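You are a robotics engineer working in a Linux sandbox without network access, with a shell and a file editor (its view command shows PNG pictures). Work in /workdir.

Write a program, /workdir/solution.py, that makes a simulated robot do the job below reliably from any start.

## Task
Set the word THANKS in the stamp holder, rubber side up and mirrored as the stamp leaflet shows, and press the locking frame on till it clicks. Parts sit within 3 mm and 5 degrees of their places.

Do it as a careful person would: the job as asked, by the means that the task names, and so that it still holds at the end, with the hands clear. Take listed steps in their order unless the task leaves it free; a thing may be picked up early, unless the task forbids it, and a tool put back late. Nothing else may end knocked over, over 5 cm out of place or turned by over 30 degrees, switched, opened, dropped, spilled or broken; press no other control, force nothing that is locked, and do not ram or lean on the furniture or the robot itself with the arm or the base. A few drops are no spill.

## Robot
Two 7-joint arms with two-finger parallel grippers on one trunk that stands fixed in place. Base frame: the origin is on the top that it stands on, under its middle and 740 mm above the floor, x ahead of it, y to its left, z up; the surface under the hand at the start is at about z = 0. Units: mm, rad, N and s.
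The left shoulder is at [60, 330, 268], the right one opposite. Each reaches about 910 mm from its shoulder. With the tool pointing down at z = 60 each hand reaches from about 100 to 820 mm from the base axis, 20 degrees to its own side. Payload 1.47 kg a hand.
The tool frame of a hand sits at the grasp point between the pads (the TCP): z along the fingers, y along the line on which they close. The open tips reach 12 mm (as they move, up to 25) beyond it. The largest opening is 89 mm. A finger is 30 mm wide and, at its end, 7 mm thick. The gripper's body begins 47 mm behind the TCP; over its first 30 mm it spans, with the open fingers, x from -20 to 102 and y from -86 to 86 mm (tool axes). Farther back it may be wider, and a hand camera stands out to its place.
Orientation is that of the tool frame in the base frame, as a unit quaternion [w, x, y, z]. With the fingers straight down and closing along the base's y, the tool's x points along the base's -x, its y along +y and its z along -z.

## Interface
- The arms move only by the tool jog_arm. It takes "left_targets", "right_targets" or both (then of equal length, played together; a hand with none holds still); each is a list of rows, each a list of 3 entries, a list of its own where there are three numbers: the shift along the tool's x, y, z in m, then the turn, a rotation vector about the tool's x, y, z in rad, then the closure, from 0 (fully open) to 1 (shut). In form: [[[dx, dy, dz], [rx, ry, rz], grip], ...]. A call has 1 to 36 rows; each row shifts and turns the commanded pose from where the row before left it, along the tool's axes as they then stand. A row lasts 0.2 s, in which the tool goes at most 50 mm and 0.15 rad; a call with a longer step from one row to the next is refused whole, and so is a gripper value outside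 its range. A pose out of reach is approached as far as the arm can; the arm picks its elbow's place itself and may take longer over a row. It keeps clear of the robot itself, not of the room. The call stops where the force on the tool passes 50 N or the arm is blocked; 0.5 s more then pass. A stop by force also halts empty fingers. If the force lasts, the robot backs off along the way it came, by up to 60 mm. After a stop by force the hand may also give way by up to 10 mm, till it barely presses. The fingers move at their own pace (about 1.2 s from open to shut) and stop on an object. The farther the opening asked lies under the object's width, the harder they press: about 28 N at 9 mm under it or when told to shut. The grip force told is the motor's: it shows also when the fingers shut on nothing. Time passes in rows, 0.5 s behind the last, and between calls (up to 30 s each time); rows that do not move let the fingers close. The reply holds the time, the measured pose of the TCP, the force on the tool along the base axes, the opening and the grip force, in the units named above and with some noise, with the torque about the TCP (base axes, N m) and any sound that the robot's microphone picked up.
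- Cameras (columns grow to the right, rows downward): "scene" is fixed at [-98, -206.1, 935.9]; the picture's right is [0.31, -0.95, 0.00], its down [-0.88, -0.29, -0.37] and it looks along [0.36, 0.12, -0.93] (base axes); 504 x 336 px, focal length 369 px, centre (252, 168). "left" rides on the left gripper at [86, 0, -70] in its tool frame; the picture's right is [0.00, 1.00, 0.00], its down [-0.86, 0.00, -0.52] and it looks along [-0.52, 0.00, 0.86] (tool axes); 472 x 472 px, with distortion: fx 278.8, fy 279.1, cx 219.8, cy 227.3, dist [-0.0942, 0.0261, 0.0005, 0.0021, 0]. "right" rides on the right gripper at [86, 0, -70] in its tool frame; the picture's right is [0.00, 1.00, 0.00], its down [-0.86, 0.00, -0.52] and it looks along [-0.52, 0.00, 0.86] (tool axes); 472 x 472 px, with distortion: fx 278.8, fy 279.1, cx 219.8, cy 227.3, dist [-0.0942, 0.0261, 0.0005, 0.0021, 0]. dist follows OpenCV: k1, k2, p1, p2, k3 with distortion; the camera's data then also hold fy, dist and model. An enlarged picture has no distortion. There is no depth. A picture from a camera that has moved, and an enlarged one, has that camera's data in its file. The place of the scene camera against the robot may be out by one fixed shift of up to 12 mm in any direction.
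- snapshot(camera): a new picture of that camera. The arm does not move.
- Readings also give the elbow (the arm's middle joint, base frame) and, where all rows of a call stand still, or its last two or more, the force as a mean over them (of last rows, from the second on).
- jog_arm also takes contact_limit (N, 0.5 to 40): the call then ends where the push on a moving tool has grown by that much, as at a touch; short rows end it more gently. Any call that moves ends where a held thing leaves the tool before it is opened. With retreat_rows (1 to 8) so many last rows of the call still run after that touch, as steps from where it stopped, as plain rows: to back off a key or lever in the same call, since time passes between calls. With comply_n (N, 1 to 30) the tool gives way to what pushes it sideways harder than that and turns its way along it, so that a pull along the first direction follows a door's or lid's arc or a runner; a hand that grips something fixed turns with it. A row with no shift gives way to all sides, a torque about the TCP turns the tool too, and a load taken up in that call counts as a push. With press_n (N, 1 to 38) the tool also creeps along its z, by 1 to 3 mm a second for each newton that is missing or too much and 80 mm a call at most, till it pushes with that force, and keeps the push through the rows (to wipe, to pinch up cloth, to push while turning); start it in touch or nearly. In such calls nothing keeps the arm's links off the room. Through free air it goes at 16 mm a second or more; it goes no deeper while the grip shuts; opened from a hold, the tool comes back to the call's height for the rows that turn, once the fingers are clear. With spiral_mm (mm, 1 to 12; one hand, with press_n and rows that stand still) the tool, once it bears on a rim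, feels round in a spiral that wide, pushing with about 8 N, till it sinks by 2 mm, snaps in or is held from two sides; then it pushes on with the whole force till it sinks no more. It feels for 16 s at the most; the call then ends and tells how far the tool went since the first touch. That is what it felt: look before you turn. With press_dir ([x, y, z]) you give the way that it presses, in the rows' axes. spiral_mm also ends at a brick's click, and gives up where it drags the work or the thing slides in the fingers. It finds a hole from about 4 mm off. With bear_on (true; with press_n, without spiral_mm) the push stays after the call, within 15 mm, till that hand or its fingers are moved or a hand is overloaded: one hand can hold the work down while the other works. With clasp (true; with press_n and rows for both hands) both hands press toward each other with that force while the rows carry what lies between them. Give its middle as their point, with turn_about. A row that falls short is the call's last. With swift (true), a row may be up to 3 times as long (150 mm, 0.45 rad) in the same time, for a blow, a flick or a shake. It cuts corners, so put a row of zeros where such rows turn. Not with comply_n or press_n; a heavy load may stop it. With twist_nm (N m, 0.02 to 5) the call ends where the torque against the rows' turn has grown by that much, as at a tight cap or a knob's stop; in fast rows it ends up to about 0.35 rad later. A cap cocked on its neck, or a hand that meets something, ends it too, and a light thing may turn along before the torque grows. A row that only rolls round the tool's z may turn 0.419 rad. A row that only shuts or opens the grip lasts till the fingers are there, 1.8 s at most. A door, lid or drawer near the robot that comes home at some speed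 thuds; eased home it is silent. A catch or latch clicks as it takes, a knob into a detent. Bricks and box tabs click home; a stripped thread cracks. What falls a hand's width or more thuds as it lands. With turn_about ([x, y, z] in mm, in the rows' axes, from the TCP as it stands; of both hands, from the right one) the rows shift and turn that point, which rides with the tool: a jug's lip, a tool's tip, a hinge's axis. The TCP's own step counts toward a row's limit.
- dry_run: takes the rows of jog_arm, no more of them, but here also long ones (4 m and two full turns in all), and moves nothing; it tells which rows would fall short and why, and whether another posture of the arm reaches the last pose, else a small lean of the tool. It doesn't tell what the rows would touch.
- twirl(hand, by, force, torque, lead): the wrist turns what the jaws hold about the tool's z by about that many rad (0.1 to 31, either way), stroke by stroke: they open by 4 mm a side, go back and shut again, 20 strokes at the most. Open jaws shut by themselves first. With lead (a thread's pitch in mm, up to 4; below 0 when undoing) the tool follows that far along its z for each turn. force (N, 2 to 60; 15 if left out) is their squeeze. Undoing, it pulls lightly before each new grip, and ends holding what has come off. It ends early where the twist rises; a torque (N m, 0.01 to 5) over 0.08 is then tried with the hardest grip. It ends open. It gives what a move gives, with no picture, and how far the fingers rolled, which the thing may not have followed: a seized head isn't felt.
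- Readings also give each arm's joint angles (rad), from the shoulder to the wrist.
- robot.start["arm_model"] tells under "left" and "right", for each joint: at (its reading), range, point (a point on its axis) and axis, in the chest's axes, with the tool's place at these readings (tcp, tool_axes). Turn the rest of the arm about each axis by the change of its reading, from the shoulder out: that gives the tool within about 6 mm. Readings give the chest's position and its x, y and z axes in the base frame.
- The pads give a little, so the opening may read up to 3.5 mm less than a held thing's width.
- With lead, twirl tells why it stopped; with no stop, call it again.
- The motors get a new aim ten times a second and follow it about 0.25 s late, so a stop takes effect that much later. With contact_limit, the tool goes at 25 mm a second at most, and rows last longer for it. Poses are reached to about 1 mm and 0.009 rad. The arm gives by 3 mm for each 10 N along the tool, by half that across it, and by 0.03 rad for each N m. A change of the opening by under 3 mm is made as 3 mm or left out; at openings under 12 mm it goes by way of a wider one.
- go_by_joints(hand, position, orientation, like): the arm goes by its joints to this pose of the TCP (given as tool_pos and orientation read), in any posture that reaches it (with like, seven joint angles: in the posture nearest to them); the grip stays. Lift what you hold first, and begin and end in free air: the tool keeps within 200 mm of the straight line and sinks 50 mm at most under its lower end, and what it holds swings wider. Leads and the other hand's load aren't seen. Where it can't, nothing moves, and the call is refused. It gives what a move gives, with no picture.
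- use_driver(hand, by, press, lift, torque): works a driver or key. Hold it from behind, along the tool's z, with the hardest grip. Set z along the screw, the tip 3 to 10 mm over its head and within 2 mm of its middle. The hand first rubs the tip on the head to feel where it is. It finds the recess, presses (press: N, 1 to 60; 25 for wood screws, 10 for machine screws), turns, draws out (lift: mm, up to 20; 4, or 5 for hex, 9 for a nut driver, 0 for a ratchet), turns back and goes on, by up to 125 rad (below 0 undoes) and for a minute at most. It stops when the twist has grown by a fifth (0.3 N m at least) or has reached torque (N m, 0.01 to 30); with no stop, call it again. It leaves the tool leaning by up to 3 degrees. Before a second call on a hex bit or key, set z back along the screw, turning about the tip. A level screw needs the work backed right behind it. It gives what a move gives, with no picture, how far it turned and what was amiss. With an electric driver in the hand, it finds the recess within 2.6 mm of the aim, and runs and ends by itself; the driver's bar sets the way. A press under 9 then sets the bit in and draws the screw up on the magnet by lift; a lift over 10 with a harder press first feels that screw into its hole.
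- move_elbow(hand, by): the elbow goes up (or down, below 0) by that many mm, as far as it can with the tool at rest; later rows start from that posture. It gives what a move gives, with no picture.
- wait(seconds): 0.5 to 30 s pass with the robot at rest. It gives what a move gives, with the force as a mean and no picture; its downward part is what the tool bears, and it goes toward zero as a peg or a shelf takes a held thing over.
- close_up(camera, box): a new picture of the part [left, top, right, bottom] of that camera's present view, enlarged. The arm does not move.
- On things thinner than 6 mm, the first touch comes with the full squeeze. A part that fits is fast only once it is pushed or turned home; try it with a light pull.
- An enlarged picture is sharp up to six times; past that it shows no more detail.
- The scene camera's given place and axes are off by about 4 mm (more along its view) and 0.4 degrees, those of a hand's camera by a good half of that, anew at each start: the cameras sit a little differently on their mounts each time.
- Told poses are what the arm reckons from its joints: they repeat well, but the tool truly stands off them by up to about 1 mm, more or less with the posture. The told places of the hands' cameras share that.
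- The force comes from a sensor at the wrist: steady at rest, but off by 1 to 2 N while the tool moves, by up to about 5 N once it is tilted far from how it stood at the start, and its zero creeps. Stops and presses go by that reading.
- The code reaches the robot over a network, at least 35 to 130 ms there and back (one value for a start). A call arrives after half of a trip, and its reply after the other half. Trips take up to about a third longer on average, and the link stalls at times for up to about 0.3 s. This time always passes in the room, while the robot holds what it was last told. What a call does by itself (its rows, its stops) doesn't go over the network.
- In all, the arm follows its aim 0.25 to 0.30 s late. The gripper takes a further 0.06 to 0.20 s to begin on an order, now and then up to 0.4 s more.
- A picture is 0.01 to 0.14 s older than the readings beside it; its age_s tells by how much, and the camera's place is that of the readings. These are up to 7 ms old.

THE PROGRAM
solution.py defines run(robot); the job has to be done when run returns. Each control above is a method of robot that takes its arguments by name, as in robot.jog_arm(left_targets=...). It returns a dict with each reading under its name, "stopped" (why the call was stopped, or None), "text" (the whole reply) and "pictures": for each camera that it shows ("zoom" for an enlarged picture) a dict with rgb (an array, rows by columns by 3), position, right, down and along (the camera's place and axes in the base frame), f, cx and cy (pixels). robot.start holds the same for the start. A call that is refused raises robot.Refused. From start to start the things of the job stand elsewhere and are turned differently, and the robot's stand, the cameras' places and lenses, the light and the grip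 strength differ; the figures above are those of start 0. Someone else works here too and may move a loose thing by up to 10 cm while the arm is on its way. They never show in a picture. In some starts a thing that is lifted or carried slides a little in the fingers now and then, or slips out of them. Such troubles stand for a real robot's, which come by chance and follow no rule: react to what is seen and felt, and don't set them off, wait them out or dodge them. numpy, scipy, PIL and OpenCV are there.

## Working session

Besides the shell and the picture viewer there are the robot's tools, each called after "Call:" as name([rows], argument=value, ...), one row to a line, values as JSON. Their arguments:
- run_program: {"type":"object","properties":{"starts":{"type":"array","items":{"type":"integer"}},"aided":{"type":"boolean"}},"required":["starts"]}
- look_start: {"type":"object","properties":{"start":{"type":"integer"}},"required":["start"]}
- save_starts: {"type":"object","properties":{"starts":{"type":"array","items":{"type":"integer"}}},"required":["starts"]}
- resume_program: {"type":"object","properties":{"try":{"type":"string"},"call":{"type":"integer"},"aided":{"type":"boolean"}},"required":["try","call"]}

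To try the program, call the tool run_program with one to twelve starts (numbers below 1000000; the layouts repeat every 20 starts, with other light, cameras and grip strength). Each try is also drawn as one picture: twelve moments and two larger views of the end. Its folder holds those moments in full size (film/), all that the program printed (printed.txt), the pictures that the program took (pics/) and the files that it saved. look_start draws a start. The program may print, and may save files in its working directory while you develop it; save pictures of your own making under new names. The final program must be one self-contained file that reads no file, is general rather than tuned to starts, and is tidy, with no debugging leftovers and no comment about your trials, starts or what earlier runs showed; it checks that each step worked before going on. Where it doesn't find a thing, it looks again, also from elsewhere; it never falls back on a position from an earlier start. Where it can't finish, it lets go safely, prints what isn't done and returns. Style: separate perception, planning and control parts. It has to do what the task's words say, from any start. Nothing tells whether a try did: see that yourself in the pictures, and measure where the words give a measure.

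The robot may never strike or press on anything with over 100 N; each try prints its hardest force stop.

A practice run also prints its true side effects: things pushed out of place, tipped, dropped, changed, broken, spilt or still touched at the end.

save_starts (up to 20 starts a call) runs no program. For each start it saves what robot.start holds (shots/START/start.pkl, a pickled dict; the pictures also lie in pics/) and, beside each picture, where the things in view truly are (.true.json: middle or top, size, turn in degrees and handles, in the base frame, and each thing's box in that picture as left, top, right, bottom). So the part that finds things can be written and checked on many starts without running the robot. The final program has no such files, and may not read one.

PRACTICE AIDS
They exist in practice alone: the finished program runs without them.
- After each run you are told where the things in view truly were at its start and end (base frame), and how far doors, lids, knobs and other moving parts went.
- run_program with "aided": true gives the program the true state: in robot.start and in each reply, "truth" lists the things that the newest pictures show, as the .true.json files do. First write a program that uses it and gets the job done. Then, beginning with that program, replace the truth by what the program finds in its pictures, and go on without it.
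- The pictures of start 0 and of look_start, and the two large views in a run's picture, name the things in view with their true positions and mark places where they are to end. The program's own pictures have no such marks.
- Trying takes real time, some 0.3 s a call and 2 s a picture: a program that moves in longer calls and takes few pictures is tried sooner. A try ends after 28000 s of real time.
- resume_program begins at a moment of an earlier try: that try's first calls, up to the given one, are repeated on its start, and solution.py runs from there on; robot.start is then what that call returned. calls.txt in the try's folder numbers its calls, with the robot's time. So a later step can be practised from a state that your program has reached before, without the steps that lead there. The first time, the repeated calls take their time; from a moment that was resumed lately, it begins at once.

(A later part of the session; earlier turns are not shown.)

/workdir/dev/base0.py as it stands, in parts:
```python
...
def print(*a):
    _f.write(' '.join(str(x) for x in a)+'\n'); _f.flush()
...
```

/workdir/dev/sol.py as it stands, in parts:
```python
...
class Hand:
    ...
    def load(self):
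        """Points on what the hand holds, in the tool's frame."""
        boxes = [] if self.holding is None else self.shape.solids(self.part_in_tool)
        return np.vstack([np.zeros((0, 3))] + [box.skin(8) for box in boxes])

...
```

```bash
cd /workdir && cat dev/src/p7_job.py | head -420
```

```text
# ======================================================================================
# The job
# ======================================================================================

class Hand:
    """An arm, its camera and what it holds."""

    def __init__(self, link, side):
        self.side = side
        self.arm = Arm(link, side)
        self.camera = Camera(self.arm, link.readings['pictures'][side])
        chest = pose(np.transpose(link.readings['chest axes']), link.readings['chest position'])
        self.model = ArmModel(link.readings['arm_model'][side], chest, self.camera.mount)
        self.outward = np.sign(self.model.shoulder[1])
        self.parked = False
        self.holding = self.purpose = self.taken_from = self.part_in_tool = self.part_in_camera = None

    @property
    def shape(self):
        return FRAME if self.holding is FRAME else PEG

    @property
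    def part(self):
        return self.arm.tool @ self.part_in_tool

    def tool_for(self, part):
        return part @ inverse(self.part_in_tool)

    def load(self):
        """Points on what the hand holds, in the tool's frame."""
        boxes = [] if self.holding is None else self.shape.solids(self.part_in_tool)
        return np.vstack([np.zeros((0, 3))] + [box.skin(8) for box in boxes])

    def feel(self):
        """Notice if the fingers have lost what they held."""
        self.arm.rest()
        if self.arm.opening < 12:
            self.holding = None


class Job:
    VIEWPOINTS = [((185, -70, 470), (385, -10, 0)), ((200, -220, 450), (385, -130, 0)),
                  ((200, 60, 400), (350, 140, 0)), ((270, -290, 400), (400, -260, 0)), ((280, 170, 300), (370, 300, 0))]
    CALIBRATION_SIDES = [((125, 31), (125, 15), (100, 10)), ((40, 0), (25, 12)), ((-45, 10), (-30, 0)), ((-130, 15), (-110, 5))]
    PARKING = {WORKER: pose(tool_axes(120 * DEG), (330, -450, 250)), HELPER: pose(tool_axes(0), (-110, 660, 330))}
    DITHER = [(0, 0), (0, 0), (0.5, 0), (-0.5, 0), (0, 0.5), (0, -0.5)]
    HOVER = 55.0
    STEPS_PER_PART = 30

    def __init__(self, robot):
        self.link = Link(robot)
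        self.hands = {side: Hand(self.link, side) for side in (WORKER, HELPER)}
        self.worker = self.hands[WORKER]
        self.scene = Scene()
        self.planner = Planner(self.scene, {side: hand.model for side, hand in self.hands.items()})
        self.word_checked = self.locked = False

    # ---- Moving about

    def park(self, hand):
        if not hand.parked:
            hand.parked = self.go(hand, self.PARKING[hand.side])

    def go(self, hand, goal, then=()):
        """Go up, across and down to a pose from which further ones are in reach; False if there is no such way."""
        arm = hand.arm
        if np.isinf(hand.model.strain(hand.model.posture(goal))):
            return False
        for skipped in range(4):
            routes = self.planner.routes(hand.side, arm.tool, arm.joints, goal, arm.opening, hand.load())
            height, stops = next(itertools.islice(routes, skipped, None), (None, None))
            if stops is None:
                break
            hand.parked = False
            arm.travel(lifted_to(arm.tool, height))
            if all(arm.swing(*stop) for stop in stops):
                if not arm.reaches([goal, *then]):
                    return False
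                arm.travel(goal)
                return True
        note('no route', hand.side, goal[:3, 3], arm.joints); dump('route', vars(self.scene), hand.side, arm.tool, arm.joints, goal, arm.opening, hand.load())  # DEV
        return False

    def bring_in(self, hand):
        """Make room for a hand, and get its camera ready."""
        for other in self.hands.values():
            if other is not hand:
                self.park(other)
        if hand.camera.mount_fix is None and self.scene.holder is not None:
            self.calibrate(hand)

    def back_off(self):
        """Draw both hands straight back from under the shelf."""
        for hand in self.hands.values():
            tool = hand.arm.tool
            hand.arm.travel(lifted_to(shifted(tool, X * min(0.0, 290 - tool[0, 3])), 290))

    # ---- Looking

    def viewpoints(self):
        """Take the working hand from one viewpoint over the table to the next."""
        hand = self.worker
        self.bring_in(hand)
        if hand.holding is None:
            hand.arm.set_opening(WIDEST)
        for position, point in self.VIEWPOINTS:
            if self.go(hand, hand.camera.tool_for(position, np.subtract(point, position), Y)):
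                hand.arm.rest()
                yield hand.camera

    def survey(self):
        """Look anew for all that is not in a hand, from as many viewpoints as it takes."""
        scene = self.scene
        held = {hand.holding for hand in self.hands.values()}
        missing = {BOARD, LEAFLET, HOLDER, FRAME, *WORD} - scene.seated - held
        if self.worker.camera.mount_fix is not None and scene.leaflet is not None:
            missing -= {BOARD, LEAFLET}
        for camera in self.viewpoints():
            missing -= self.find_furniture(camera, missing)
            if missing & {BOARD, LEAFLET, HOLDER}:
                continue
            if camera.mount_fix is None:
                self.calibrate(self.worker)
                scene.leaflet = None
                return self.survey()
            missing -= self.find_pegs(camera, missing)
            note('survey', {k: middle_of(v).round() for k, v in scene.loose.items()}, scene.holder[:3, 3], len(missing))  # DEV
            if not missing:
                break
        for letter in missing & set(scene.loose):
            del scene.loose[letter]
        if FRAME in missing:
            scene.frame = None
        if missing & {BOARD, LEAFLET, HOLDER}:
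            raise Mishap('the board, the leaflet or the holder was not found')

    def find_furniture(self, camera, wanted):
        """Look for the larger ones of the wanted things, and return those found."""
        scene, view, found = self.scene, camera.look(), set()
        if BOARD in wanted:
            if (board := find_board(view, (280, 0))) is None:
                return found
            scene.board = board
            camera.balance = camera.balance * white_balance(view, board)
            found.add(BOARD)
        if LEAFLET in wanted and (leaflet := find_leaflet(view, scene.board)) is not None:
            scene.leaflet = leaflet
            found.add(LEAFLET)
        if HOLDER in wanted:
            for guess in (scene.holder, find_bar(view, HOLDER, scene.board[:3, 3], 220)):
                if guess is not None and self.refit_holder([camera.look(guess[:3, 3], 110)], guess):
                    found.add(HOLDER)
                    break
        if FRAME in wanted:
            on_holder = scene.holder @ FRAME_SEAT if len(scene.seated) == len(WORD) else None
            for guess in (scene.frame, find_bar(view, FRAME, scene.board[:3, 3], 220), on_holder):
                if guess is not None and self.refit_frame([camera.look(guess[:3, 3], 110)], guess, 0.65):
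                    found.add(FRAME)
                    break
        return found

    def refit_holder(self, views, guess, blockers=(), freedom=ON_LEVEL):
        """Fit the holder near a guess, by its own edges or else by the heads of the full row; False if it is not there."""
        scene = self.scene
        if freedom is ON_LEVEL:
            guess = level_pose(*guess[:2, 3], MAT_TOP, heading(guess[:3, 0]))
        pegs = [box for letter in scene.seated for box in PEG.solids(guess @ seat(letter), 1.5)]
        options = [(HOLDER, [*blockers, *pegs, *scene.blockers([HOLDER, BOARD, *scene.seated])], 0.78, 60)]
        if len(scene.seated) == len(WORD):
            options.append((ROW, blockers, 0.62, 200))
        for shape, hiding, least_support, least_count in options:
            fit = track(views, shape, guess, hiding, freedom, least_support + 0.14)
            for view in views[:1 + (shape is ROW)]: snap(view, [(shape, fit.pose)], hiding)  # DEV
            note('holder', shape is ROW, fit.pose[:3, 3], turn_vector(fit.pose) / DEG, round(fit.support, 2), fit.count)  # DEV
            if fit.support > least_support and fit.count > least_count:
                scene.holder = fit.pose
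                return True
        return False

    def refit_frame(self, views, guess, least_support):
        """Fit the frame near a guess; False if it is not there."""
        on_mat = guess[2, 3] < MAT_TOP + 1 and guess[2, 2] > 0.999
        blockers = self.scene.blockers([FRAME, BOARD])
        fit = track(views, FRAME, guess, blockers, ON_LEVEL if on_mat else ANY_WAY)
        snap(views[0], [(FRAME, fit.pose)], blockers); note('frame', fit.pose[:3, 3], turn_vector(fit.pose) / DEG, round(fit.support, 2), fit.count)  # DEV
        if fit.support > least_support and fit.count > 200:
            self.scene.frame = fit.pose
        return self.scene.frame is fit.pose

    def find_pegs(self, camera, wanted):
        """Look for the wanted pegs, and return the letters of those found."""
        scene, found = self.scene, set()
        letters = [letter for letter in WORD if letter in wanted]
        tiles = [camera.look((x, y, 0), 135) for x in (130, 370) for y in (-300, -100, 100, 300) if letters]
        for tile in tiles:
            tile.blockers += LEAFLET.solids(scene.leaflet)

        def on_table(points):
            return (points[:, 0] > 0) & (points[:, 0] < 560) & (np.abs(points[:, 1]) < 460)

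        def unlikeliness(spot):
            """Wood looks much like some of the paints, so spots on the holder come last."""
            return HOLDER.solids(scene.holder)[0].distance(spot[1]) < 4, -spot[0]

        for letter in letters:
            spots = [spot for tile in tiles for spot in paint_spots(tile, letter, 22, on_table)]
            tried = []
            for _, point in sorted(spots, key=unlikeliness):
                if len(tried) < 12 and all(np.linalg.norm(point - other) > 20 for other in tried):
                    tried.append(point)
                    view = camera.look(point, 48)
                    dump('peg', pack(view), letter, point, vars(scene))  # DEV
                    if fit := find_peg(view, letter, point, scene):
                        scene.loose[letter] = fit.pose
                        found.add(letter)
                        break
        return found

    def calibrate(self, hand):
        """Find how a hand's camera truly sits on its mount, by looking at the holder from four sides."""
        scene, camera, views, fits = self.scene, hand.camera, [], []
        hand.arm.set_opening(WIDEST)
        top = apply(scene.holder, (0, 0, HOLDER_HEIGHT))
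        ahead = heading(top - hand.model.shoulder)
        for side in self.CALIBRATION_SIDES:
            turns = (tool_axes(ahead - hand.outward * azimuth * DEG, tilt * DEG) for azimuth, tilt in side)
            if any(self.go(hand, camera.tool_facing(top, axes, 200)) for axes in turns):
                hand.arm.rest()
                view = camera.look(top, 100)
                view.blockers += scene.blockers([HOLDER, BOARD])
                fit = track([view], HOLDER, scene.holder, freedom=(20, 20, 3, 0.01, 0.01, 0.5))
                note('calib', fit.pose[:3, 3], fit.support)  # DEV
                if fit.support > 0.7:
                    views.append(view)
                    fits.append(fit)
        if len(views) < 3:
            raise Mishap(f'the {hand.side} camera did not see the holder from enough sides')
        camera.mount_fix, holder = solve_mount(views, fits)
        note('mount', camera.mount_fix[:3, 3], turn_vector(camera.mount_fix) / DEG, holder[:3, 3])  # DEV
        scene.holder = level_pose(*holder[:2, 3], MAT_TOP, heading(holder[:3, 0]))
        camera.balance = camera.balance * white_balance(camera.look(), scene.board)

    # ---- Taking and setting down

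    def hover(self, grasps, part):
        """Bring a hand over the first of some grasps that the arm can reach, and return that grasp."""
        for grasp in itertools.islice(grasps, 10):
            hand, tool = self.hands[grasp.hand], part @ grasp.tool
            self.bring_in(hand)
            above = shifted(tool, Z * self.HOVER)
            if abs(hand.arm.opening - grasp.opening) > 3:
                hand.arm.set_opening(grasp.opening)
            near = np.less(gap(hand.arm.tool, above), (25, 20 * DEG)).all()
            if near and hand.arm.reaches([above, tool]) and not hand.arm.move(above) or self.go(hand, above, then=[tool]):
                hand.arm.rest()
                return grasp
            self.planner.rule_out(grasp.hand, tool)
        return None

    def take(self, name, grasp, part, purpose):
        """Come down on a part from above, grip it and lift it."""
        hand, tool = self.hands[grasp.hand], part @ grasp.tool
        arm = hand.arm
        arm.travel(shifted(tool, Z * 42))
        if arm.move(tool, 5, contact_limit=5):
            self.planner.rule_out(grasp.hand, tool)
            raise Mishap('the fingers met something on their way down')
        arm.set_opening(0)
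        if abs(arm.opening - grasp.width) > 3.5:
            shut_to = arm.opening
            arm.set_opening(max(grasp.opening, shut_to + 8))
            raise Mishap(f'the fingers shut to {shut_to} mm')
        hand.holding, hand.purpose, hand.taken_from = name, purpose, part
        hand.part_in_tool, hand.part_in_camera = squared(inverse(arm.tool) @ part), None
        if name is FRAME:
            self.scene.frame = None
        else:
            del self.scene.loose[name]
        arm.rise(self.HOVER)
        self.check_hold(hand)

    def check_hold(self, hand):
        """See how the held part lies in the fingers now; returns the views taken of it."""
        hand.feel()
        if hand.holding is None:
            raise Mishap('the part slipped out of the fingers')
        tool, blockers = hand.arm.tool, self.scene.blockers([BOARD])
        if hand.holding is FRAME:
            shape, toward_camera = FRAME, np.sign(hand.part_in_tool[0, 0])
            views = [hand.camera.look(apply(hand.part, (toward_camera * x, 0, FRAME_HEIGHT)), 42) for x in (55, -20)]
        else:
            shape, blockers = LETTERED[hand.holding], blockers + finger_shade(tool, hand.arm.opening)
            views = [hand.camera.look(middle_of(hand.part), 30)]
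        expected = hand.part if hand.part_in_camera is None else views[0].pose @ hand.part_in_camera
        fit = find_held(views, shape, tool, inverse(tool) @ expected, blockers)
        if shape is not FRAME and turned_round(views[0], hand.holding, fit.pose):
            fit = find_held(views, shape, tool, inverse(tool) @ fit.pose @ HALF_TURN, blockers)
        for view in views: snap(view, [(shape, fit.pose)], blockers)  # DEV
        dump('held', [pack(v) for v in views], 'F' if hand.holding is FRAME else hand.holding, tool, inverse(tool) @ expected, vars(self.scene), fit.pose)  # DEV
        note('held', apply(inverse(tool), fit.pose[:3, 3]) - apply(inverse(tool), expected[:3, 3]), turn_vector(inverse(tool) @ fit.pose @ inverse(expected) @ tool) / DEG, round(fit.support, 2), fit.count)  # DEV
        if fit.support < 0.55:
            hand.purpose = 'drop'
            raise Mishap('the held part does not lie in the fingers as it should')
        hand.part_in_tool, hand.part_in_camera = inverse(tool) @ fit.pose, inverse(views[0].pose) @ fit.pose
        return views

    def let_go(self, hand):
        hand.arm.set_opening(hand.arm.opening + 10)
        hand.holding = None
        hand.arm.rise(self.HOVER)
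        hand.arm.rest()

    def set_down(self, hand):
        """Put the held part down on a free place: a peg as its grasp was meant for, the frame where it came from."""
        name, arm = hand.holding, hand.arm
        self.bring_in(hand)
        if name is FRAME:
            places = self.planner.frame_places(hand.taken_from)
        else:
            grasp = Grasp(hand.side, inverse(hand.part_in_tool), arm.opening, arm.opening + 10)
            kinds = (False, True) if hand.purpose == 'lay' else (True, False)
            places = itertools.chain.from_iterable(self.planner.places(name, grasp, upright) for upright in kinds)
        for place in itertools.islice(places, 12):
            tool = hand.tool_for(place)
            if self.go(hand, shifted(tool, Z * 45), then=[tool]):
                break
            self.planner.rule_out(hand.side, tool)
        else:
            raise Mishap('no free place is in reach')
        note('set down', hand.purpose, place[:3, 3])  # DEV
        if hand.purpose != 'drop':
            self.check_hold(hand)
        tool = hand.tool_for(place)
        arm.travel(shifted(tool, Z * 40))
        if not arm.move(shifted(tool, Z * 6), 5, contact_limit=5):
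            arm.move(shifted(tool, -Z * 12), 2, contact_limit=4)
        self.let_go(hand)
        if name is FRAME:
            self.scene.frame = place
        else:
            self.scene.loose[name] = place

    # ---- Fitting parts together

    def look_at_holder(self, hand):
        """Measure the held part and the holder in the same pictures."""
        views = self.check_hold(hand)
        if hand.holding is not FRAME:
            views.append(hand.camera.look(apply(self.scene.holder, (0, 0, HOLDER_HEIGHT)), 100))
        if not self.refit_holder(views, self.scene.holder, hand.shape.solids(hand.part, 0.7), NEAR_LEVEL):
            raise Mishap('the holder is no longer where it was')

    def line_up(self, hand, goal, corners, tolerance):
        """Bring the held part to a pose as finely as the joints allow: they move in small jumps, so go on till it fits."""
        arm = hand.arm
        for tries in range(14):
            miss = apply(inverse(goal) @ hand.part, corners) - corners
            lateral = np.abs(miss[:, :2]).max()
            if lateral < tolerance * (1 + 0.1 * tries) and np.abs(miss[:, 2]).max() < 0.9:
                break
            target = blend(arm.tool, hand.tool_for(goal), 0.65 if lateral < 1 else 1.0)
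            start = lifted_to(shifted(arm.tool, Z * 1.5), target[2, 3])
            if stopped := arm.follow([start, *line(start, lifted_to(target, start[2, 3])), target]):
                raise Mishap(f'the part was stopped while it was lined up: {stopped}')
            arm.rest()
        note('lined up', tries, miss.mean(0), lateral)  # DEV

    def sink_in(self, hand, seat_now, depth, corners, tolerance):
        """Lower the held part into a seat that it has to enter a depth above; False if it keeps landing on the rim."""
        arm = hand.arm

        def over_rim(height):
            return shifted(seat_now(), Z * (depth + height))

        def height():
            return apply(inverse(seat_now()), hand.part[:3, 3])[2]

        if arm.move(hand.tool_for(over_rim(4)), 5, contact_limit=4):
            arm.rise(6)
        for dither in self.DITHER:
            self.look_at_holder(hand)
            self.line_up(hand, over_rim(2) @ pose(at=(*dither, 0)), corners, tolerance)
            arm.move(shifted(arm.tool, -Z * (height() + 2)), 2, contact_limit=3.5)
            note('PLUNGE', dither, apply(inverse(seat_now()), hand.part[:3, 3]))  # DEV
            if 3 < height() < depth - 3:
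                arm.move(shifted(arm.tool, -Z * (height() + 2)), 2, contact_limit=8)
                note('PUSH', apply(inverse(seat_now()), hand.part[:3, 3]))  # DEV
            if height() < 5:
                return True
            arm.rise(depth + 4 - height())
        return False

    # ---- The steps

    def peg_grasps(self, letter):
        """Kinds of grasp for a loose peg, from those that finish it to those that only get it further."""
        peg = self.scene.loose[letter]
        yield 'insert', self.planner.grasps_for_pocket(letter, peg)
        yield 'stand', self.planner.grasps_for_moving(letter, peg, upright=True)
        yield 'lay', self.planner.grasps_for_moving(letter, peg, upright=False)

    def take_peg(self, letter):
        """Pick a letter's peg up after a close look."""
        scene = self.scene
        if letter not in scene.loose:
            raise Mishap(f'the {letter} was not found')
        for _ in range(4):
            peg = scene.loose[letter]
            purpose, grasp = next(((purpose, grasp) for purpose, grasps in self.peg_grasps(letter)
                                   if (grasp := self.hover(grasps, peg))), (None, None))
            if grasp is None:
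                dump('nograsp', vars(scene), letter, self.planner.ruled_out)  # DEV
                self.planner.ruled_out.clear()
                raise Mishap(f'no grasp was found for the {letter}')
            view = self.hands[grasp.hand].camera.look(middle_of(peg), 40)
            dump('peg', pack(view), letter, middle_of(peg), vars(scene))  # DEV
            fit = find_peg(view, letter, middle_of(peg), scene, peg)
            if fit is None:
```

```bash
cd /workdir && cat dev/src/p7_job.py | tail -n +420; cat dev/src/p9_dev.py; cat dev/e2.py; cat dev/lg.sh dev/ed.py dev/t_plan.py
```

```text
            if fit is None:
                raise Mishap(f'the {letter} is no longer where it was')
            seen = fit.pose
            if letter in SAME_UPSIDE_DOWN or not stands(seen):
                seen = min((seen, seen @ HALF_TURN), key=lambda at: gap(at, peg)[1])
            scene.loose[letter] = seen
            note('hover', letter, purpose, grasp.hand, 'tip', apply(grasp.tool, (0, 0, 25)), 'tool z', (seen @ grasp.tool)[:3, 2], seen[:3, 3], gap(seen, peg), round(fit.support, 2)); snap(view, [(PEG, seen)])  # DEV
            if np.less(gap(seen, peg), (6, 12 * DEG)).all() and np.isfinite(self.planner.hand_cost(
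                    grasp.hand, seen @ grasp.tool, grasp.opening, self.planner.relief([letter]))):
                return self.take(letter, grasp, seen, purpose)
        raise Mishap(f'the {letter} could not be pinned down')

    def insert_peg(self, hand):
        """Lower the held peg into its pocket, let go of it and see that it sits."""
        letter, scene = hand.holding, self.scene

        def seat_now():
            return self.planner.seated_pose(letter, inverse(hand.part_in_tool))

        if not self.go(hand, hand.tool_for(shifted(seat_now(), Z * 44)), then=[hand.tool_for(seat_now())]):
            hand.purpose = 'stand'
            return
        self.look_at_holder(hand)
        room = self.planner.room_in_row(letter, inverse(hand.part_in_tool))
        note('room', room, self.planner.foot_seen(inverse(hand.part_in_tool)))  # DEV
        if room < 0.8:
            hand.purpose = 'stand'
            return
        hand.arm.travel(hand.tool_for(shifted(seat_now(), Z * 40)))
        if not self.sink_in(hand, seat_now, POCKET_DEPTH, PEG_CORNERS[:8:2], 0.17):
            hand.purpose = 'stand'
            return
        self.let_go(hand)
        scene.seated.add(letter)
        self.check_seats([letter])

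    def check_seats(self, letters):
        """See from where the hand is that pegs sit in their pockets."""
        scene, camera = self.scene, self.worker.camera
        views = [camera.look(apply(scene.holder, (0, 0, HOLDER_HEIGHT)), 100)]
        views += [camera.look(middle_of(scene.holder @ seat(letter)), 35) for letter in letters]
        if not self.refit_holder(views, scene.holder, freedom=NEAR_LEVEL):
            self.word_checked = False
        astray = {letter for letter, view in zip(letters, views[1:]) if not is_seated(view, letter, scene)}
        if astray:
            dump('seat', pack(views[0]), pack(views[1]), vars(scene), letters[0])  # DEV
            scene.seated -= astray
            raise Mishap(f'not properly in the holder: {", ".join(sorted(astray))}')

    def check_word(self):
        """Look along the whole row before the frame goes on."""
        hand, scene = self.worker, self.scene
        self.bring_in(hand)
        hand.arm.set_opening(WIDEST)
        top = apply(scene.holder, (0, 0, HOLDER_HEIGHT))
        if not self.go(hand, hand.camera.tool_facing(top, scene.holder[:3, :3] @ tool_axes(np.pi), 200)):
            raise Mishap('there is no way to look at the word')
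        hand.arm.rest()
        self.check_seats(WORD)
        self.word_checked = True

    def take_frame(self):
        scene, hand = self.scene, self.worker
        for _ in range(3):
            frame = scene.frame
            grasp = None if frame is None else self.hover(self.planner.grasps_for_frame(frame), frame)
            if grasp is None:
                self.planner.ruled_out.clear()
                raise Mishap('no grasp was found for the frame')
            if not self.refit_frame([hand.camera.look(frame[:3, 3], 110)], frame, 0.75):
                raise Mishap('the frame is no longer where it was')
            if np.less(gap(scene.frame, frame), (5, 5 * DEG)).all():
                return self.take(FRAME, grasp, scene.frame, 'insert')
        raise Mishap('the frame could not be pinned down')

    def lay_frame_on(self, hand):
        """Lower the held frame around the pegs and let go of it."""
        scene, depth = self.scene, PEG_BODY_TOP - POCKET_DEPTH + 1.5

        def seat_now():
            at = scene.holder @ FRAME_SEAT
            return at if hand.part_in_tool[0, 0] < 0 else at @ HALF_TURN

        hand.purpose = 'lay'
        if not self.go(hand, hand.tool_for(shifted(seat_now(), Z * (depth + 20))), then=[hand.tool_for(seat_now())]):
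            return
        self.check_hold(hand)
        hand.arm.travel(hand.tool_for(shifted(seat_now(), Z * (depth + 18))))
        if self.sink_in(hand, seat_now, depth, FRAME_CORNERS, 0.3):
            scene.frame = hand.part
            self.let_go(hand)

    def press_frame(self):
        """Press on both long sides of the frame with the fingertips till it clicks."""
        scene, hand = self.scene, self.worker
        arm, clicks = hand.arm, self.link.clicks

        def pressing():
            return scene.holder @ FRAME_SEAT @ pose(tool_axes(np.pi), (0, 0, FRAME_HEIGHT + finger_reach(PRESS_OPENING)))

        def look():
            arm.rest()
            views = [hand.camera.look(apply(scene.holder, (x, 0, HOLDER_HEIGHT)), 55) for x in (-45, 45)]
            dump('frameon', [pack(view) for view in views], vars(scene))  # DEV
            if not (self.refit_holder(views, scene.holder, freedom=NEAR_LEVEL)
                    and self.refit_frame(views, scene.holder @ FRAME_SEAT, 0.65) and scene.frame_height() < 6):
                raise Mishap('the frame does not lie around the pegs')
            note('frame height', scene.frame_height())  # DEV

        arm.set_opening(WIDEST)
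        above = shifted(pressing(), Z * 70)
        if gap(arm.tool, above)[0] < 70 and gap(arm.tool, above)[1] < 30 * DEG:
            arm.travel(above)
        elif not self.go(hand, above, then=[pressing()]):
            raise Mishap('the frame is out of reach')
        look()
        arm.set_opening(PRESS_OPENING)
        arm.travel(shifted(pressing(), Z * 28))
        arm.move(shifted(pressing(), -Z * 3), 3, contact_limit=4)
        note('TOUCH frame', apply(inverse(pressing()), arm.tool[:3, 3]))  # DEV
        if gap(arm.tool, pressing())[0] > 7:
            raise Mishap('the fingers did not come down on the frame')
        for force in (24, 28, 33, 38):
            arm.jog(arm.rows([arm.tool] * 8), press_n=force)
            note('PRESS', force, apply(inverse(pressing()), arm.tool[:3, 3]), self.link.clicks)  # DEV
            if self.link.clicks > clicks:
                self.locked = True
                break
        arm.rise(70)
        arm.set_opening(WIDEST)
        look()
        if not self.locked:
            raise Mishap('the frame did not click')

    # ---- The whole

    def advance(self):
        """Take the next step toward the finished stamp."""
        scene = self.scene
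        hand = next((hand for hand in self.hands.values() if hand.holding is not None), None)
        letter = next((letter for letter in WORD if letter not in scene.seated), None)
        if hand and hand.purpose != 'insert':
            self.set_down(hand)
        elif hand:
            (self.lay_frame_on if hand.holding is FRAME else self.insert_peg)(hand)
        elif letter:
            self.take_peg(letter)
        elif not self.word_checked:
            self.check_word()
        elif scene.frame_height() > 6:
            self.take_frame()
        else:
            self.press_frame()

    def lift_hands(self):
        for hand in self.hands.values():
            hand.feel()
            if hand.arm.tool[2, 3] < CARRY_HEIGHTS[0]:
                hand.arm.rise(CARRY_HEIGHTS[0] - hand.arm.tool[2, 3])

    def take_stock(self):
        """Get clear of the things, and see where they are now."""
        self.lift_hands()
        if self.worker.holding is FRAME:
            self.set_down(self.worker)
        self.survey()

    def work(self):
        self.back_off()
        steps, unsure = collections.Counter(), True
        while not self.locked and steps[len(self.scene.seated)] < self.STEPS_PER_PART:
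            steps[len(self.scene.seated)] += 1
            try:
                if unsure:
                    self.take_stock()
                    unsure = False
                self.advance()
            except Mishap as mishap:
                note('MISHAP', mishap)  # DEV
                print(str(mishap)[:150])  # DEV
                steps[len(self.scene.seated)] += 2
                unsure = True

    def clear_away(self):
        """Put down what is still held, and take the hands away from the stamp."""
        self.lift_hands()
        for hand in self.hands.values():
            if hand.holding is not None:
                hand.purpose = 'drop'
                self.set_down(hand)
            self.park(hand)

    def report(self):
        if unset := [letter for letter in WORD if letter not in self.scene.seated]:
            print(f'Not done: these letters are not set: {", ".join(unset)}.')
        print('The word is set and the frame has clicked on.' if self.locked else 'Not done: the frame has not clicked on.')


def run(robot):
    job = Job(robot)
    for part in (job.work, job.clear_away):
        try:
            part()
        except Mishap as mishap:
            print(f'Stopped: {mishap}.')
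    job.report()
_log = None  # DEV
def note(*a):  # DEV
    global _log  # DEV
    if _log is None: _log = open('log.txt', 'w'); np.set_printoptions(precision=2, suppress=True, linewidth=250)  # DEV
    _log.write(' '.join(('%.2f' % x if isinstance(x, float) else str(np.array(x)) if isinstance(x, tuple) else str(x)) for x in a) + '\n'); _log.flush()  # DEV
def extras(r):  # DEV
    return ' / '.join(l for l in r['text'].split('\n') if l and not l.startswith(('left_', 'right_', 'chest', 'clock', 'right joints', 'left joints', 'stopped in row')))[:300]  # DEV
_snaps = 0  # DEV
def snap(view, things, blockers=()):  # DEV
    global _snaps  # DEV
    im = np.clip(view.rgb, 0, 255).astype('u1')[:, :, ::-1].copy()  # DEV
    for shape, at in things:  # DEV
        w = apply(at, shape.edges_seen(apply(inverse(at), view.eye))[0]); w = w[view.shows(w, blockers=blockers)]  # DEV
        for q in view.project(w): cv2.circle(im, (int(q[0] * 16), int(q[1] * 16)), 14, (255, 255, 0), -1, cv2.LINE_AA, 4)  # DEV
    cv2.imwrite('snap%03d.jpg' % _snaps, im); note('  snap', _snaps); _snaps += 1  # DEV
_dumps = 0  # DEV
def dump(name, *things):  # DEV
    global _dumps  # DEV
    import pickle  # DEV
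    if _dumps < 200: pickle.dump(things, open('%s%03d.pkl' % (name, _dumps), 'wb'))  # DEV
    _dumps += 1  # DEV
def pack(view):  # DEV
    return dict(png=cv2.imencode('.png', np.clip(view.rgb + 0.5, 0, 255).astype('u1'))[1], told=view.told, pose=view.pose, f=view.f, centre=view.centre, blockers=[(b.half, b.pose) for b in view.blockers])  # DEV
def unpack(d):  # DEV
    v = View(dict(right=d['told'][:3, 0], down=d['told'][:3, 1], along=d['told'][:3, 2], position=d['told'][:3, 3], f=d['f'], cx=d['centre'][0] + 0.5, cy=d['centre'][1] + 0.5, rgb=cv2.imdecode(d['png'], 1)), blockers=[Box(-h, h, at) for h, at in d['blockers']])  # DEV
    v.pose = d['pose']; return v  # DEV


def run(robot):
    import pickle
    job = Job(robot); job.back_off(); job.survey(); out = []
    for L in 'AKST':
        peg = job.scene.loose[L]
        if stands(peg): continue
        for purpose, grasps in job.peg_grasps(L):
            seen = set()
            for g in itertools.islice(grasps, 400):
                k = (g.hand, *np.round(g.tool[:3, :3].ravel(), 2))
                if k in seen or g.hand != 'right': continue
                seen.add(k); arm = job.worker.arm; tool = peg @ g.tool
                texts = []
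                for t in (tool, lifted_to(tool, 125)):
                    try: texts.append(job.link.call('dry_run', right_targets=arm.rows([t]))['text'])
                    except Refusal as r: texts.append(str(r))
                ok = None
                if len(seen) < 9:
                    home, hj = arm.tool, arm.joints
                    ok = arm.swing(lifted_to(tool, 125), job.worker.model.posture(lifted_to(tool, 125)))
                    if ok:
                        ok = (ok, arm.reaches([tool])); arm.swing(home, hj)
                out.append((L, purpose, tool, texts, ok))
    pickle.dump(out, open('out.pkl', 'wb'))
#!/bin/bash
# lg.sh RUNDIR [grep pattern]: compact log
grep -E "${2:-^[^ ]}" $1/log.txt | sed 's/  */ /g; s/\[ /[/g; s/ \]/]/g; s/\.\([] ]\)/\1/g; s/stopped in row \([0-9]*\) ([a-z]* hand): the force on the tool changed by as much as was asked.*/TOUCH\1/' | cut -c1-${3:-200}
import os
os.chdir('/workdir/dev')
P1,P2,P3,P4,P5,P6,P7=['src/'+n for n in 'p1_base.py p2_fit.py p3_find.py p4_scene.py p5_plan.py p6_control.py p7_job.py'.split()]
def sub(p,a,b):
    s=open(p).read(); assert s.count(a)==1,(p,a,s.count(a)); open(p,'w').write(s.replace(a,b))
def cut(p,a,b,new):
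    s=open(p).read(); i=s.index(a); j=s.index(b,i) if b else len(s); open(p,'w').write(s[:i]+new+s[j:])
import sys,time,json; sys.path.insert(0,'/workdir/dev')
from data import *; from sol import *
np.set_printoptions(precision=1,suppress=True,linewidth=200)
def truth(s):
    T={}
    for f in glob.glob(f'/workdir/shots/{s}/pics/*.true.json'):
        d=json.load(open(f)); d=d if isinstance(d,list) else d.get('things',d)
        for t in d: T[t['name']]=t
    return T
def toolof(st,h):
    q=st[h+'_orientation']; return pose(Rotation.from_quat([*q[1:],q[0]]).as_matrix(),st[h+'_tool_pos'])
def setup(s,hd=None):
    st=pickle.load(open(f'/workdir/shots/{s}/start.pkl','rb')); T=truth(s); sc=Scene()
    sc.board=true_level(T['stamp project board']); sc.leaflet=true_level(T['stamp leaflet'])@pose(at=(0,-96.5,0)); sc.holder=true_level(T['stamp holder']); sc.frame=true_level(T['locking frame'])
    for L,n in NAMES.items():
        t=T.get(n+' letter peg')
        if t is None: continue
        if not t['tilt']: sc.loose[L]=true_level(t)
        else:
            rest=ON_SIDE if t['tilt']==90 else ON_SHOULDER
            top=np.radians(t['yaw'])+(np.pi if hd else 0)
            sc.loose[L]=resting(turn(Z*(top-heading(rest[:,2])))@rest,np.array(t['centre']),0)
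    chest=pose(np.transpose(st['chest axes']),st['chest position'])
    M={h:ArmModel(st['arm_model'][h],chest,inverse(toolof(st,h))@View(st['pictures'][h]).told) for h in ('right','left')}
    return sc,Planner(sc,M),st
def show(g,peg):
    w=peg@g.tool; l,a=lean_and_azimuth(w[:3,:3]); tip=apply(g.tool,(0,0,25))
    return '%s az%.0f tilt%.0f tip%s w%.0f/%.0f'%(g.hand[0],a/DEG,np.degrees(np.arcsin(w[2,0])),tip.round().astype(int),g.width,g.opening)
if __name__=='__main__':
  for s in map(int,sys.argv[2:]):
    sc,P,st=setup(s,int(sys.argv[1])); print('start',s)
    for L in WORD:
        if L not in sc.loose: sc.seated.add(L); continue
        o=[]; t0=time.time()
        for k in range(4):
            peg=sc.loose[L]; g=next(P.grasps_for_pocket(L,peg),None)
            if g: o.append('IN '+show(g,peg)); break
            for up in (True,False):
                g=next(P.grasps_for_moving(L,peg,up),None)
                if g: break
            if not g: o.append('FAIL'); break
            d=next(P.places(L,g,up)); o.append(('UP ' if up else 'LAY ')+show(g,peg)+' -> %s '%d[:3,3].round()+show(g,d).split(' tip')[0]); sc.loose[L]=d
        del sc.loose[L]; sc.seated.add(L)
        if len(o)>1 or 'FAIL' in o or 'tilt0' not in o[0].replace('-0','0') or s==0: print('  ',L,' | '.join(o),'%.1fs'%(time.time()-t0))
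    g=next(P.grasps_for_frame(sc.frame),None)
    if g is None or abs(g.tool[0,3])>1: print('   frame',g and show(g,sc.frame))
```

```bash
cd /workdir && cat > dev/t12.py <<'E'
import pickle,sys,numpy as np
np.set_printoptions(precision=0,suppress=True)
for s in (11,14):
    out=pickle.load(open(f'/workdir/runs/024_start{s}/out.pkl','rb'))
    while isinstance(out,tuple) and len(out)==1: out=out[0]
    print(s,len(out))
    for l,p,t,txt,ok in out:
        def k(x):
            return 'ok' if 'fall short' not in x else 'NONE' if 'no clear posture' in x else 'other' if 'another posture' in x.lower() else x[-80:]
        z=t[:3,2]
        print(l,p,t[:3,3],'z',np.round(z*100),'x',np.round(t[:3,0]*100),[k(x) for x in txt],ok)
E
timeout 100 python3 dev/t12.py | head -120
```

```text
11 16
K lay [ 56. 101.  35.] z [-47. -24. -85.] x [ 75.  39. -53.] ['ok', 'ok'] (True, True)
K lay [ 56. 101.  35.] z [-47. -24. -85.] x [-75. -39.  53.] ['ok', 'ok'] (True, True)
K lay [ 61. 104.  35.] z [-54. -27. -80.] x [ 71.  36. -60.] ['ok', 'ok'] (True, True)
K lay [ 61. 104.  35.] z [-54. -27. -80.] x [-71. -36.  60.] ['ok', 'ok'] (True, True)
K lay [ 58. 102.  34.] z [-60. -31. -74.] x [-66. -34.  67.] ['ok', 'ok'] (True, True)
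K lay [ 63. 105.  37.] z [-65. -33. -68.] x [-61. -31.  73.] ['ok', 'ok'] (True, True)
K lay [ 66. 107.  39.] z [-60. -31. -74.] x [ 66.  34. -67.] ['ok', 'ok'] (True, True)
K lay [ 62. 104.  34.] z [-70. -36. -62.] x [-55. -28.  79.] ['ok', 'ok'] (True, True)
S lay [ 88. -11.  32.] z [-49.  29. -82.] x [ 70. -42. -57.] ['other', 'other'] (True, True)
S lay [ 86. -10.  33.] z [-43.  26. -87.] x [ 74. -45. -50.] ['other', 'other'] (True, True)
S lay [ 87. -10.  33.] z [-36.  22. -91.] x [ 78. -47. -42.] ['other', 'other'] (True, True)
S lay [ 89. -12.  32.] z [-61.  36. -71.] x [-61.  36.  71.] ['ok', 'ok'] (True, True)
S lay [ 93. -14.  35.] z [-55.  33. -77.] x [ 66. -39. -64.] ['other', 'other'] (True, True)
S lay [ 95. -15.  34.] z [-66.  39. -64.] x [-55.  33.  77.] ['ok', 'ok'] (True, True)
S lay [ 94. -14.  30.] z [-70.  42. -57.] x [-49.  29.  82.] ['ok', 'ok'] (True, True)
S lay [ 96. -16.  35.] z [-55.  33. -77.] x [-66.  39.  64.] ['ok', 'ok'] (True, True)
14 11
S lay [ 85. -48.  36.] z [-42. -18. -89.] x [ 82.  34. -45.] ['NONE', 'ok'] (True, False)
S lay [ 87. -47.  33.] z [-35. -15. -93.] x [ 85.  36. -37.] ['NONE', 'ok'] (True, False)
S lay [ 88. -46.  35.] z [-35. -15. -93.] x [-85. -36.  37.] ['NONE', 'ok'] (True, False)
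S lay [ 88. -46.  37.] z [-42. -18. -89.] x [-82. -34.  45.] ['NONE', 'ok'] (True, False)
S lay [ 87. -47.  35.] z [-49. -21. -85.] x [-78. -33.  53.] ['NONE', 'ok'] (True, False)
S lay [ 88. -46.  34.] z [-56. -23. -80.] x [-74. -31.  60.] ['NONE', 'ok'] (True, False)
S lay [ 91. -45.  34.] z [-27. -11. -96.] x [ 88.  37. -29.] ['ok', 'ok'] (True, True)
S lay [ 91. -45.  34.] z [-27. -11. -96.] x [-88. -37.  29.] ['ok', 'ok'] (True, True)
S lay [ 84. -48.  34.] z [-62. -26. -74.] x [-68. -29.  67.] ['NONE', 'ok'] None
S lay [ 84. -48.  36.] z [-67. -28. -68.] x [-63. -26.  73.] ['NONE', 'ok'] None
T lay [ 97. 225.  36.] z [-55.  33. -77.] x [-66.  39.  64.] ['NONE', 'ok'] (True, False)
```

```bash
cd /workdir && cat > dev/t12.py <<'E'
import pickle,sys,numpy as np
np.set_printoptions(precision=0,suppress=True)
for s,idx in ((11,(0,8,)),(14,(0,5,10))):
    out=pickle.load(open(f'/workdir/runs/024_start{s}/out.pkl','rb'))
    for i in idx:
        print(s,i,out[i][3][0][:700]); print()
E
timeout 100 python3 dev/t12.py; dev/lg.sh runs/024_start14 '^survey|^mount' 400; dev/lg.sh runs/024_start11 '^survey|^mount' 400; tail -3 runs/024_start11/calls.txt | cut -c1-200
```

```text
11 0 every row is in reach

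11 8 right hand would fall short: row 1 (row 1: joint 2, 7 at its end (1 is at the shoulder); short by 105.0 mm and 0.681 rad; another posture of the arm reaches the last pose)

14 0 right hand would fall short: row 1 (row 1: the arm would meet the robot's body; short by 17.0 mm and 0.122 rad; no clear posture reaches the last pose from here; it does with the tool turned by [0.436, 0.175, -0.244] rad about the base axes)

14 5 right hand would fall short: row 1 (row 1: the arm would meet the robot's body; short by 8.0 mm and 0.017 rad; no clear posture reaches the last pose from here; it does with the tool turned by [0.07, 0.227, -0.105] rad about the base axes)

14 10 right hand would fall short: row 1 (row 1: the arm would meet the robot's body; short by 12.0 mm and 0.017 rad; no clear posture reaches the last pose from here; it does with the tool turned by [0.175, -0.105, -0.175] rad about the base axes)

mount [1.75 -1.74 -0.74] [-0.03 0.06 0.05] [208.83 49.26 10.32]
survey {'T': array([87., 232., 10]), 'H': array([307., -76., 28]), 'A': array([153., -125., 28]), 'N': array([195., 201., 28]), 'K': array([152., -28., 28]), 'S': array([77., -51., 11])} [208.31 49.23 10] 0
mount [-1.27 0.6 -2.77] [-0.17 0.04 0.09] [208.34 51.13 10.32]
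survey {'T': array([206., 193., 28]), 'H': array([287., -111., 28]), 'A': array([73., 146., 11]), 'N': array([263., 175., 28]), 'K': array([60., 103., 11]), 'S': array([76., -4., 10])} [208.72 51.06 10] 0
129 268.2 s go_by_joints
130 268.3 s dry_run
131 270.0 s go_by_joints
```

```bash
cd /workdir && ls runs | tail -20; ls shots; ls runs/024_start14 | grep -v -E 'pkl|jpg'
```

```text
019_start6
019_start7
020_start14
021_start0
021_start11
021_start13
021_start14
021_start19
021_start3
021_start7
021_start9
022_start0
022_start11
022_start14
022_start3
022_start7
022_start9
023_start14
024_start11
024_start14
0
1
10
11
12
13
14
15
16
17
18
19
2
3
4
5
6
7
8
9
calls.txt
film
film.png
log.txt
pics
printed.txt
solution.py
```

```bash
cd /workdir && ls runs/02[123]_start*/nograsp* | head; cat dev/data.py | head -60; dev/lg.sh runs/022_start14 '^[^ ]|dry|declined' 170 | head -50
```

```text
runs/021_start14/nograsp032.pkl
runs/021_start14/nograsp056.pkl
runs/021_start14/nograsp076.pkl
runs/021_start14/nograsp099.pkl
runs/021_start14/nograsp121.pkl
runs/021_start14/nograsp144.pkl
runs/021_start14/nograsp164.pkl
runs/021_start14/nograsp187.pkl
runs/021_start3/nograsp027.pkl
runs/021_start3/nograsp044.pkl
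import pickle,glob,json,cv2,numpy as np
def load_pic(f):
    d=json.load(open(f[:-4]+'.json')); d={k:(np.array(v) if isinstance(v,list) else v) for k,v in d.items()}
    d['rgb']=cv2.imread(f)[:,:,::-1].copy(); d['file']=f; return d
def load(run):
    idx=pickle.load(open(run+'/idx.pkl','rb')); fs=sorted(glob.glob(run+'/pics/*zoom.png')); assert len(fs)==len(idx)
    for e,f in zip(idx,fs): e['pic']=load_pic(f)
    return idx
RUNS=sorted(glob.glob('/workdir/runs/009_start*'),key=lambda s:int(s.split('start')[-1]))
def mont(ims,cols,size,out='/workdir/dev/a.png',labels=None):
    o=[]
    for i,im in enumerate(ims):
        if im.ndim==2: im=np.dstack([im]*3)
        s=size/im.shape[1]; im=cv2.resize(im,None,fx=s,fy=s,interpolation=cv2.INTER_AREA if s<1 else cv2.INTER_CUBIC)[:,:size,::-1].copy()
        if labels: cv2.putText(im,str(labels[i]),(3,12),0,0.4,(255,255,255),1)
        o.append(im)
    hh=max(i.shape[0] for i in o); o=[np.pad(i,((0,hh-i.shape[0]),(0,size-i.shape[1]),(0,0))) for i in o]
    o+=[o[0]*0]*(-len(o)%cols)
    cv2.imwrite(out,np.vstack([np.hstack(o[i:i+cols]) for i in range(0,len(o),cols)]))
def overlay(view,shape,at,im=None,col=(255,0,0),blockers=(),up=2):
    import sol
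    if im is None: im=cv2.resize(np.clip(view.rgb,0,255).astype('u1'),None,fx=up,fy=up,interpolation=cv2.INTER_CUBIC)
    p,*_=shape.edges_seen(sol.apply(sol.inverse(at),view.eye)); w=sol.apply(at,p); w=w[view.shows(w,blockers=blockers)]
    for q in (view.project(w)+.5)*up-.5: cv2.circle(im,(int(q[0]*16),int(q[1]*16)),int(12*up),col,-1,cv2.LINE_AA,4)
    return im
def true_level(t):
    import sol
    return sol.level_pose(t['centre'][0],t['centre'][1],t['foot_top_z'][0],np.radians(t['yaw']))
NAMES=dict(T='pink',H='yellow',A='green',N='blue',K='orange',S='purple')
bar True 0.88 [210.01 47.24 32]
holder False [209.94 46.94 10] [0 0 -89.86] 1.00 464
bar False 0.90 [296.03 48.25 26]
frame [295.74 47.09 10] [0 -0 -87.85] 0.77 546
calib [210.68 47.69 9.7] 1.00
calib [207.47 46.88 10.64] 1.00
calib [206.26 50.53 10.04] 1.00
calib [209.56 51.84 10.16] 1.00
mount [1.7 -1.69 -0.87] [-0.02 0.07 0.05] [208.72 49.31 10.44]
bar True 0.87 [208.25 49.59 32]
holder False [208.15 49.51 10] [0 0 -89.89] 1.00 464
bar False 0.90 [294.27 50.59 26]
frame [293.92 49.67 10] [0 -0 -87.91] 0.76 546
survey {'T': array([86., 232., 10]), 'H': array([307., -75., 28]), 'A': array([152., -124., 28]), 'N': array([195., 201., 28]), 'K': array([152., -28., 28]), 'S': array([
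 declined go_by_joints was refused: it found no way there; nothing moved
 declined go_by_joints was refused: it found no way there; nothing moved
 declined go_by_joints was refused: it found no way there; nothing moved
 declined go_by_joints was refused: it found no way there; nothing moved
no route right [82.39 234.45 89.79] [0.84 -0.44 -0.02 2.01 0.16 1.6 -2.37]
 declined go_by_joints was refused: it found no way there; nothing moved
 declined go_by_joints was refused: it found no way there; nothing moved
 declined go_by_joints was refused: it found no way there; nothing moved
 declined go_by_joints was refused: it found no way there; nothing moved
no route right [83.5 233.8 91.32] [0.84 -0.44 -0.02 2.01 0.16 1.6 -2.37]
 declined go_by_joints was refused: it found no way there; nothing moved
 declined go_by_joints was refused: it found no way there; nothing moved
 declined go_by_joints was refused: it found no way there; nothing moved
 declined go_by_joints was refused: it found no way there; nothing moved
no route right [84.61 233.14 92.86] [0.84 -0.44 -0.02 2.01 0.16 1.6 -2.37]
 declined go_by_joints was refused: it found no way there; nothing moved
 declined go_by_joints was refused: it found no way there; nothing moved
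 declined go_by_joints was refused: it found no way there; nothing moved
 declined go_by_joints was refused: it found no way there; nothing moved
no route right [82.39 234.45 89.79] [0.84 -0.44 -0.02 2.01 0.16 1.6 -2.37]
 declined go_by_joints was refused: it found no way there; nothing moved
 declined go_by_joints was refused: it found no way there; nothing moved
 declined go_by_joints was refused: it found no way there; nothing moved
 declined go_by_joints was refused: it found no way there; nothing moved
no route right [83.51 233.79 94.21] [0.84 -0.44 -0.02 2.01 0.16 1.6 -2.37]
hover T lay right tip [-5.59 0 22.9] tool z [-0.55 0.33 -0.77] [102.48 223.31 10] [0.82 0] 0.99
held [-0.3 -0.56 -0.04] [0.11 -0.27 -0.31] 0.94 106
set down lay [275.64 180.56 20]
held [0.01 -0.03 0.04] [0.04 0.41 0.08] 0.93 106
 declined go_by_joints was refused: it found no way there; nothing moved
 declined go_by_joints was refused: it found no way there; nothing moved
 declined go_by_joints was refused: it found no way there; nothing moved
 declined go_by_joints was refused: it found no way there; nothing moved
no route right [245 206.27 97.75] [0.85 0.2 0.08 1.77 0.72 1.22 -1.78]
 declined go_by_joints was refused: it found no way there; nothing moved
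 declined go_by_joints was refused: it found no way there; nothing moved
```

```bash
cd /workdir && dev/lg.sh runs/022_start14 '^[^ ]|dry|swing' 190 | tail -n +28 | head -60; ls runs/022_start14/route*
```

```text
 swing r [95.2 226.6 125] q [1.26 0.35 0.05 2.02 0.96 0.82 -2] [-0.05 0 0.05 0 -0.02 -0.02 0.01] None head pan, tilt: [-0.075, 1.208]
hover T lay right tip [-5.59 0 22.9] tool z [-0.55 0.33 -0.77] [102.48 223.31 10] [0.82 0] 0.99
held [-0.3 -0.56 -0.04] [0.11 -0.27 -0.31] 0.94 106
 swing r [270.9 185.4 125.1] q [0.92 0.41 0.04 1.92 0.87 0.96 -2.06] [-0.04 0 0.04 -0 -0.02 -0 0.01] None head pan, tilt: [-0.075, 1.208]
set down lay [275.64 180.56 20]
held [0.01 -0.03 0.04] [0.04 0.41 0.08] 0.93 106
no route right [245 206.27 97.75] [0.85 0.2 0.08 1.77 0.72 1.22 -1.78]
no route right [245 206.27 97.75] [0.85 0.21 0.08 1.77 0.72 1.22 -1.78]
 swing r [251.7 200.5 124.6] q [1.18 0.42 0.04 1.79 -0.02 0.93 -1.21] [-0.04 0 0.05 -0 -0.02 0 0.01] None head pan, tilt: [-0.075, 1.208]
hover T lay right tip [1 0 31.3] tool z [-0 -0 -1] [275.56 180.46 20] [0.13 0.01] 0.95
held [0.1 -0.39 0.03] [-179.79 0.33 1.05] 0.91 119
 swing r [269.5 202.8 125.3] q [1.19 0.45 0.01 1.74 -0.01 0.96 0.16] [-0.01 -0 0.01 -0 -0 -0 0] None head pan, tilt: [-0.075, 1.208]
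set down lay [253.1 176.58 20]
held [0.05 -0.03 -0.04] [0.08 0.03 0.05] 0.99 110
 swing r [273.2 210.8 124.8] q [1.17 0.92 0 0.94 0.05 1.71 0.12] [0 -0.01 -0 0.01 -0 -0.01 0] None head pan, tilt: [-0.075, 1.208]
hover T stand right tip [0.09 0 29.43] tool z [-0.21 -0.37 -0.91] [252.63 176.89 20] [0.56 0] 1.00
held [0.38 0.4 -0.69] [-0.18 0.11 0.18] 1.00 111
 swing r [245.5 -87.9 124.5] q [0.81 -0.08 -0.03 2.43 0.2 1.2 0.32] [0.03 0 -0.03 -0 0 -0 -0] None head pan, tilt: [-0.075, 1.208]
set down stand [209.27 -102.09 20]
held [-0.04 -0 0.07] [0.02 0.04 0.02] 1.00 112
MISHAP the T is no longer where it was
 swing r [259.6 -57.1 388.7] q [0.83 -0.44 -0.01 2.01 0.17 1.6 -2.37] [0.02 0 -0.01 0 -0 -0 0.01] None head pan, tilt: [-0.075, 1.208]
bar True 0.87 [208.25 49.59 32]
holder False [208.11 49.23 10] [0 0 -89.9] 1.00 464
bar False 0.90 [294.27 50.59 26]
frame [293.95 49.35 10] [0 -0 -87.91] 0.76 546
survey {'H': array([307., -75., 28]), 'A': array([152., -125., 28]), 'N': array([195., 201., 28]), 'K': array([152., -28., 28]), 'S': array([77., -51., 11]), 'T': array([226., -96., 20])} [2
 swing r [246.3 -87.6 125] q [0.7 -0.07 0.09 2.42 0.19 1.21 0.32] [-0.09 0 0.09 -0 0.01 0 -0] None head pan, tilt: [-0.075, 1.208]
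MISHAP the T is no longer where it was
 swing r [259.6 -57 389] q [0.83 -0.44 -0.01 2 0.16 1.6 -2.37] [0.02 0 -0.01 -0 -0.01 0 0.01] None head pan, tilt: [-0.075, 1.208]
bar True 0.87 [208.25 49.59 32]
holder False [208.19 49.18 10] [0 0 -89.91] 1.00 464
bar False 0.90 [294.27 50.59 26]
frame [294.12 49.33 10] [0 -0 -87.92] 0.75 546
survey {'H': array([307., -76., 28]), 'A': array([153., -125., 28]), 'N': array([195., 201., 28]), 'K': array([152., -28., 28]), 'S': array([77., -51., 11]), 'T': array([226., -96., 20])} [2
 swing r [247.3 -87.7 124.9] q [0.65 -0.08 0.13 2.43 0.2 1.2 0.31] [-0.14 -0 0.13 0 0.01 -0 -0.01] None head pan, tilt: [-0.075, 1.208]
MISHAP the T is no longer where it was
 swing r [259.4 -56.9 388.7] q [0.81 -0.44 0 2.01 0.17 1.59 -2.38] [0 -0 0 0 -0 -0.01 -0] None head pan, tilt: [-0.075, 1.208]
bar True 0.87 [208.25 49.59 32]
holder False [208.05 49.37 10] [0 0 -89.89] 1.00 464
bar False 0.89 [294.27 50.59 26]
frame [293.89 49.53 10] [0 -0 -87.91] 0.74 546
survey {'H': array([307., -75., 28]), 'A': array([152., -125., 28]), 'N': array([195., 201., 28]), 'K': array([152., -28., 28]), 'S': array([77., -50., 11]), 'T': array([226., -96., 20])} [2
 swing r [246.3 -87.8 125] q [0.7 -0.08 0.09 2.43 0.19 1.2 0.32] [-0.09 -0 0.09 0 0.01 -0 -0] None head pan, tilt: [-0.075, 1.208]
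MISHAP the T is no longer where it was
 swing r [259.5 -56.6 388.9] q [0.81 -0.44 0 2 0.17 1.6 -2.38] [-0 0 0 -0 0 0 0] None head pan, tilt: [-0.075, 1.208]
bar True 0.87 [208.25 49.59 32]
holder False [208.22 49.5 10] [0 0 -89.9] 1.00 464
bar False 0.90 [294.27 50.59 26]
frame [294.14 49.7 10] [0 -0 -87.9] 0.77 546
survey {'H': array([307., -75., 28]), 'A': array([153., -125., 28]), 'N': array([195., 201., 28]), 'K': array([152., -28., 28]), 'S': array([77., -50., 11]), 'T': array([226., -96., 20])} [2
 swing r [246.6 -87.6 124.6] q [0.66 -0.07 0.13 2.42 0.2 1.21 0.31] [-0.13 0.01 0.13 -0 0.01 0 -0.01] None head pan, tilt: [-0.075, 1.208]
MISHAP the T is no longer where it was
 swing r [259.5 -56.9 388.8] q [0.84 -0.44 -0.02 2.01 0.16 1.6 -2.37] [0.03 0 -0.02 0 -0.01 -0 0.01] None head pan, tilt: [-0.075, 1.208]
bar True 0.87 [208.25 49.59 32]
holder False [208.19 49.36 10] [0 0 -89.9] 1.00 464
bar False 0.90 [294.27 50.59 26]
frame [294.07 49.54 10] [0 -0 -87.91] 0.76 546
survey {'H': array([307., -75., 28]), 'A': array([153., -125., 28]), 'N': array([195., 201., 28]), 'K': array([152., -28., 28]), 'S': array([77., -50., 11]), 'T': array([226., -96., 20])} [2
 swing r [246.5 -87.7 124.4] q [0.7 -0.07 0.09 2.42 0.2 1.2 0.32] [-0.09 0 0.09 -0 0.01 0 -0] None head pan, tilt: [-0.075, 1.208]
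runs/022_start14/route006.pkl
runs/022_start14/route007.pkl
runs/022_start14/route008.pkl
runs/022_start14/route009.pkl
runs/022_start14/route010.pkl
runs/022_start14/route014.pkl
runs/022_start14/route015.pkl
```

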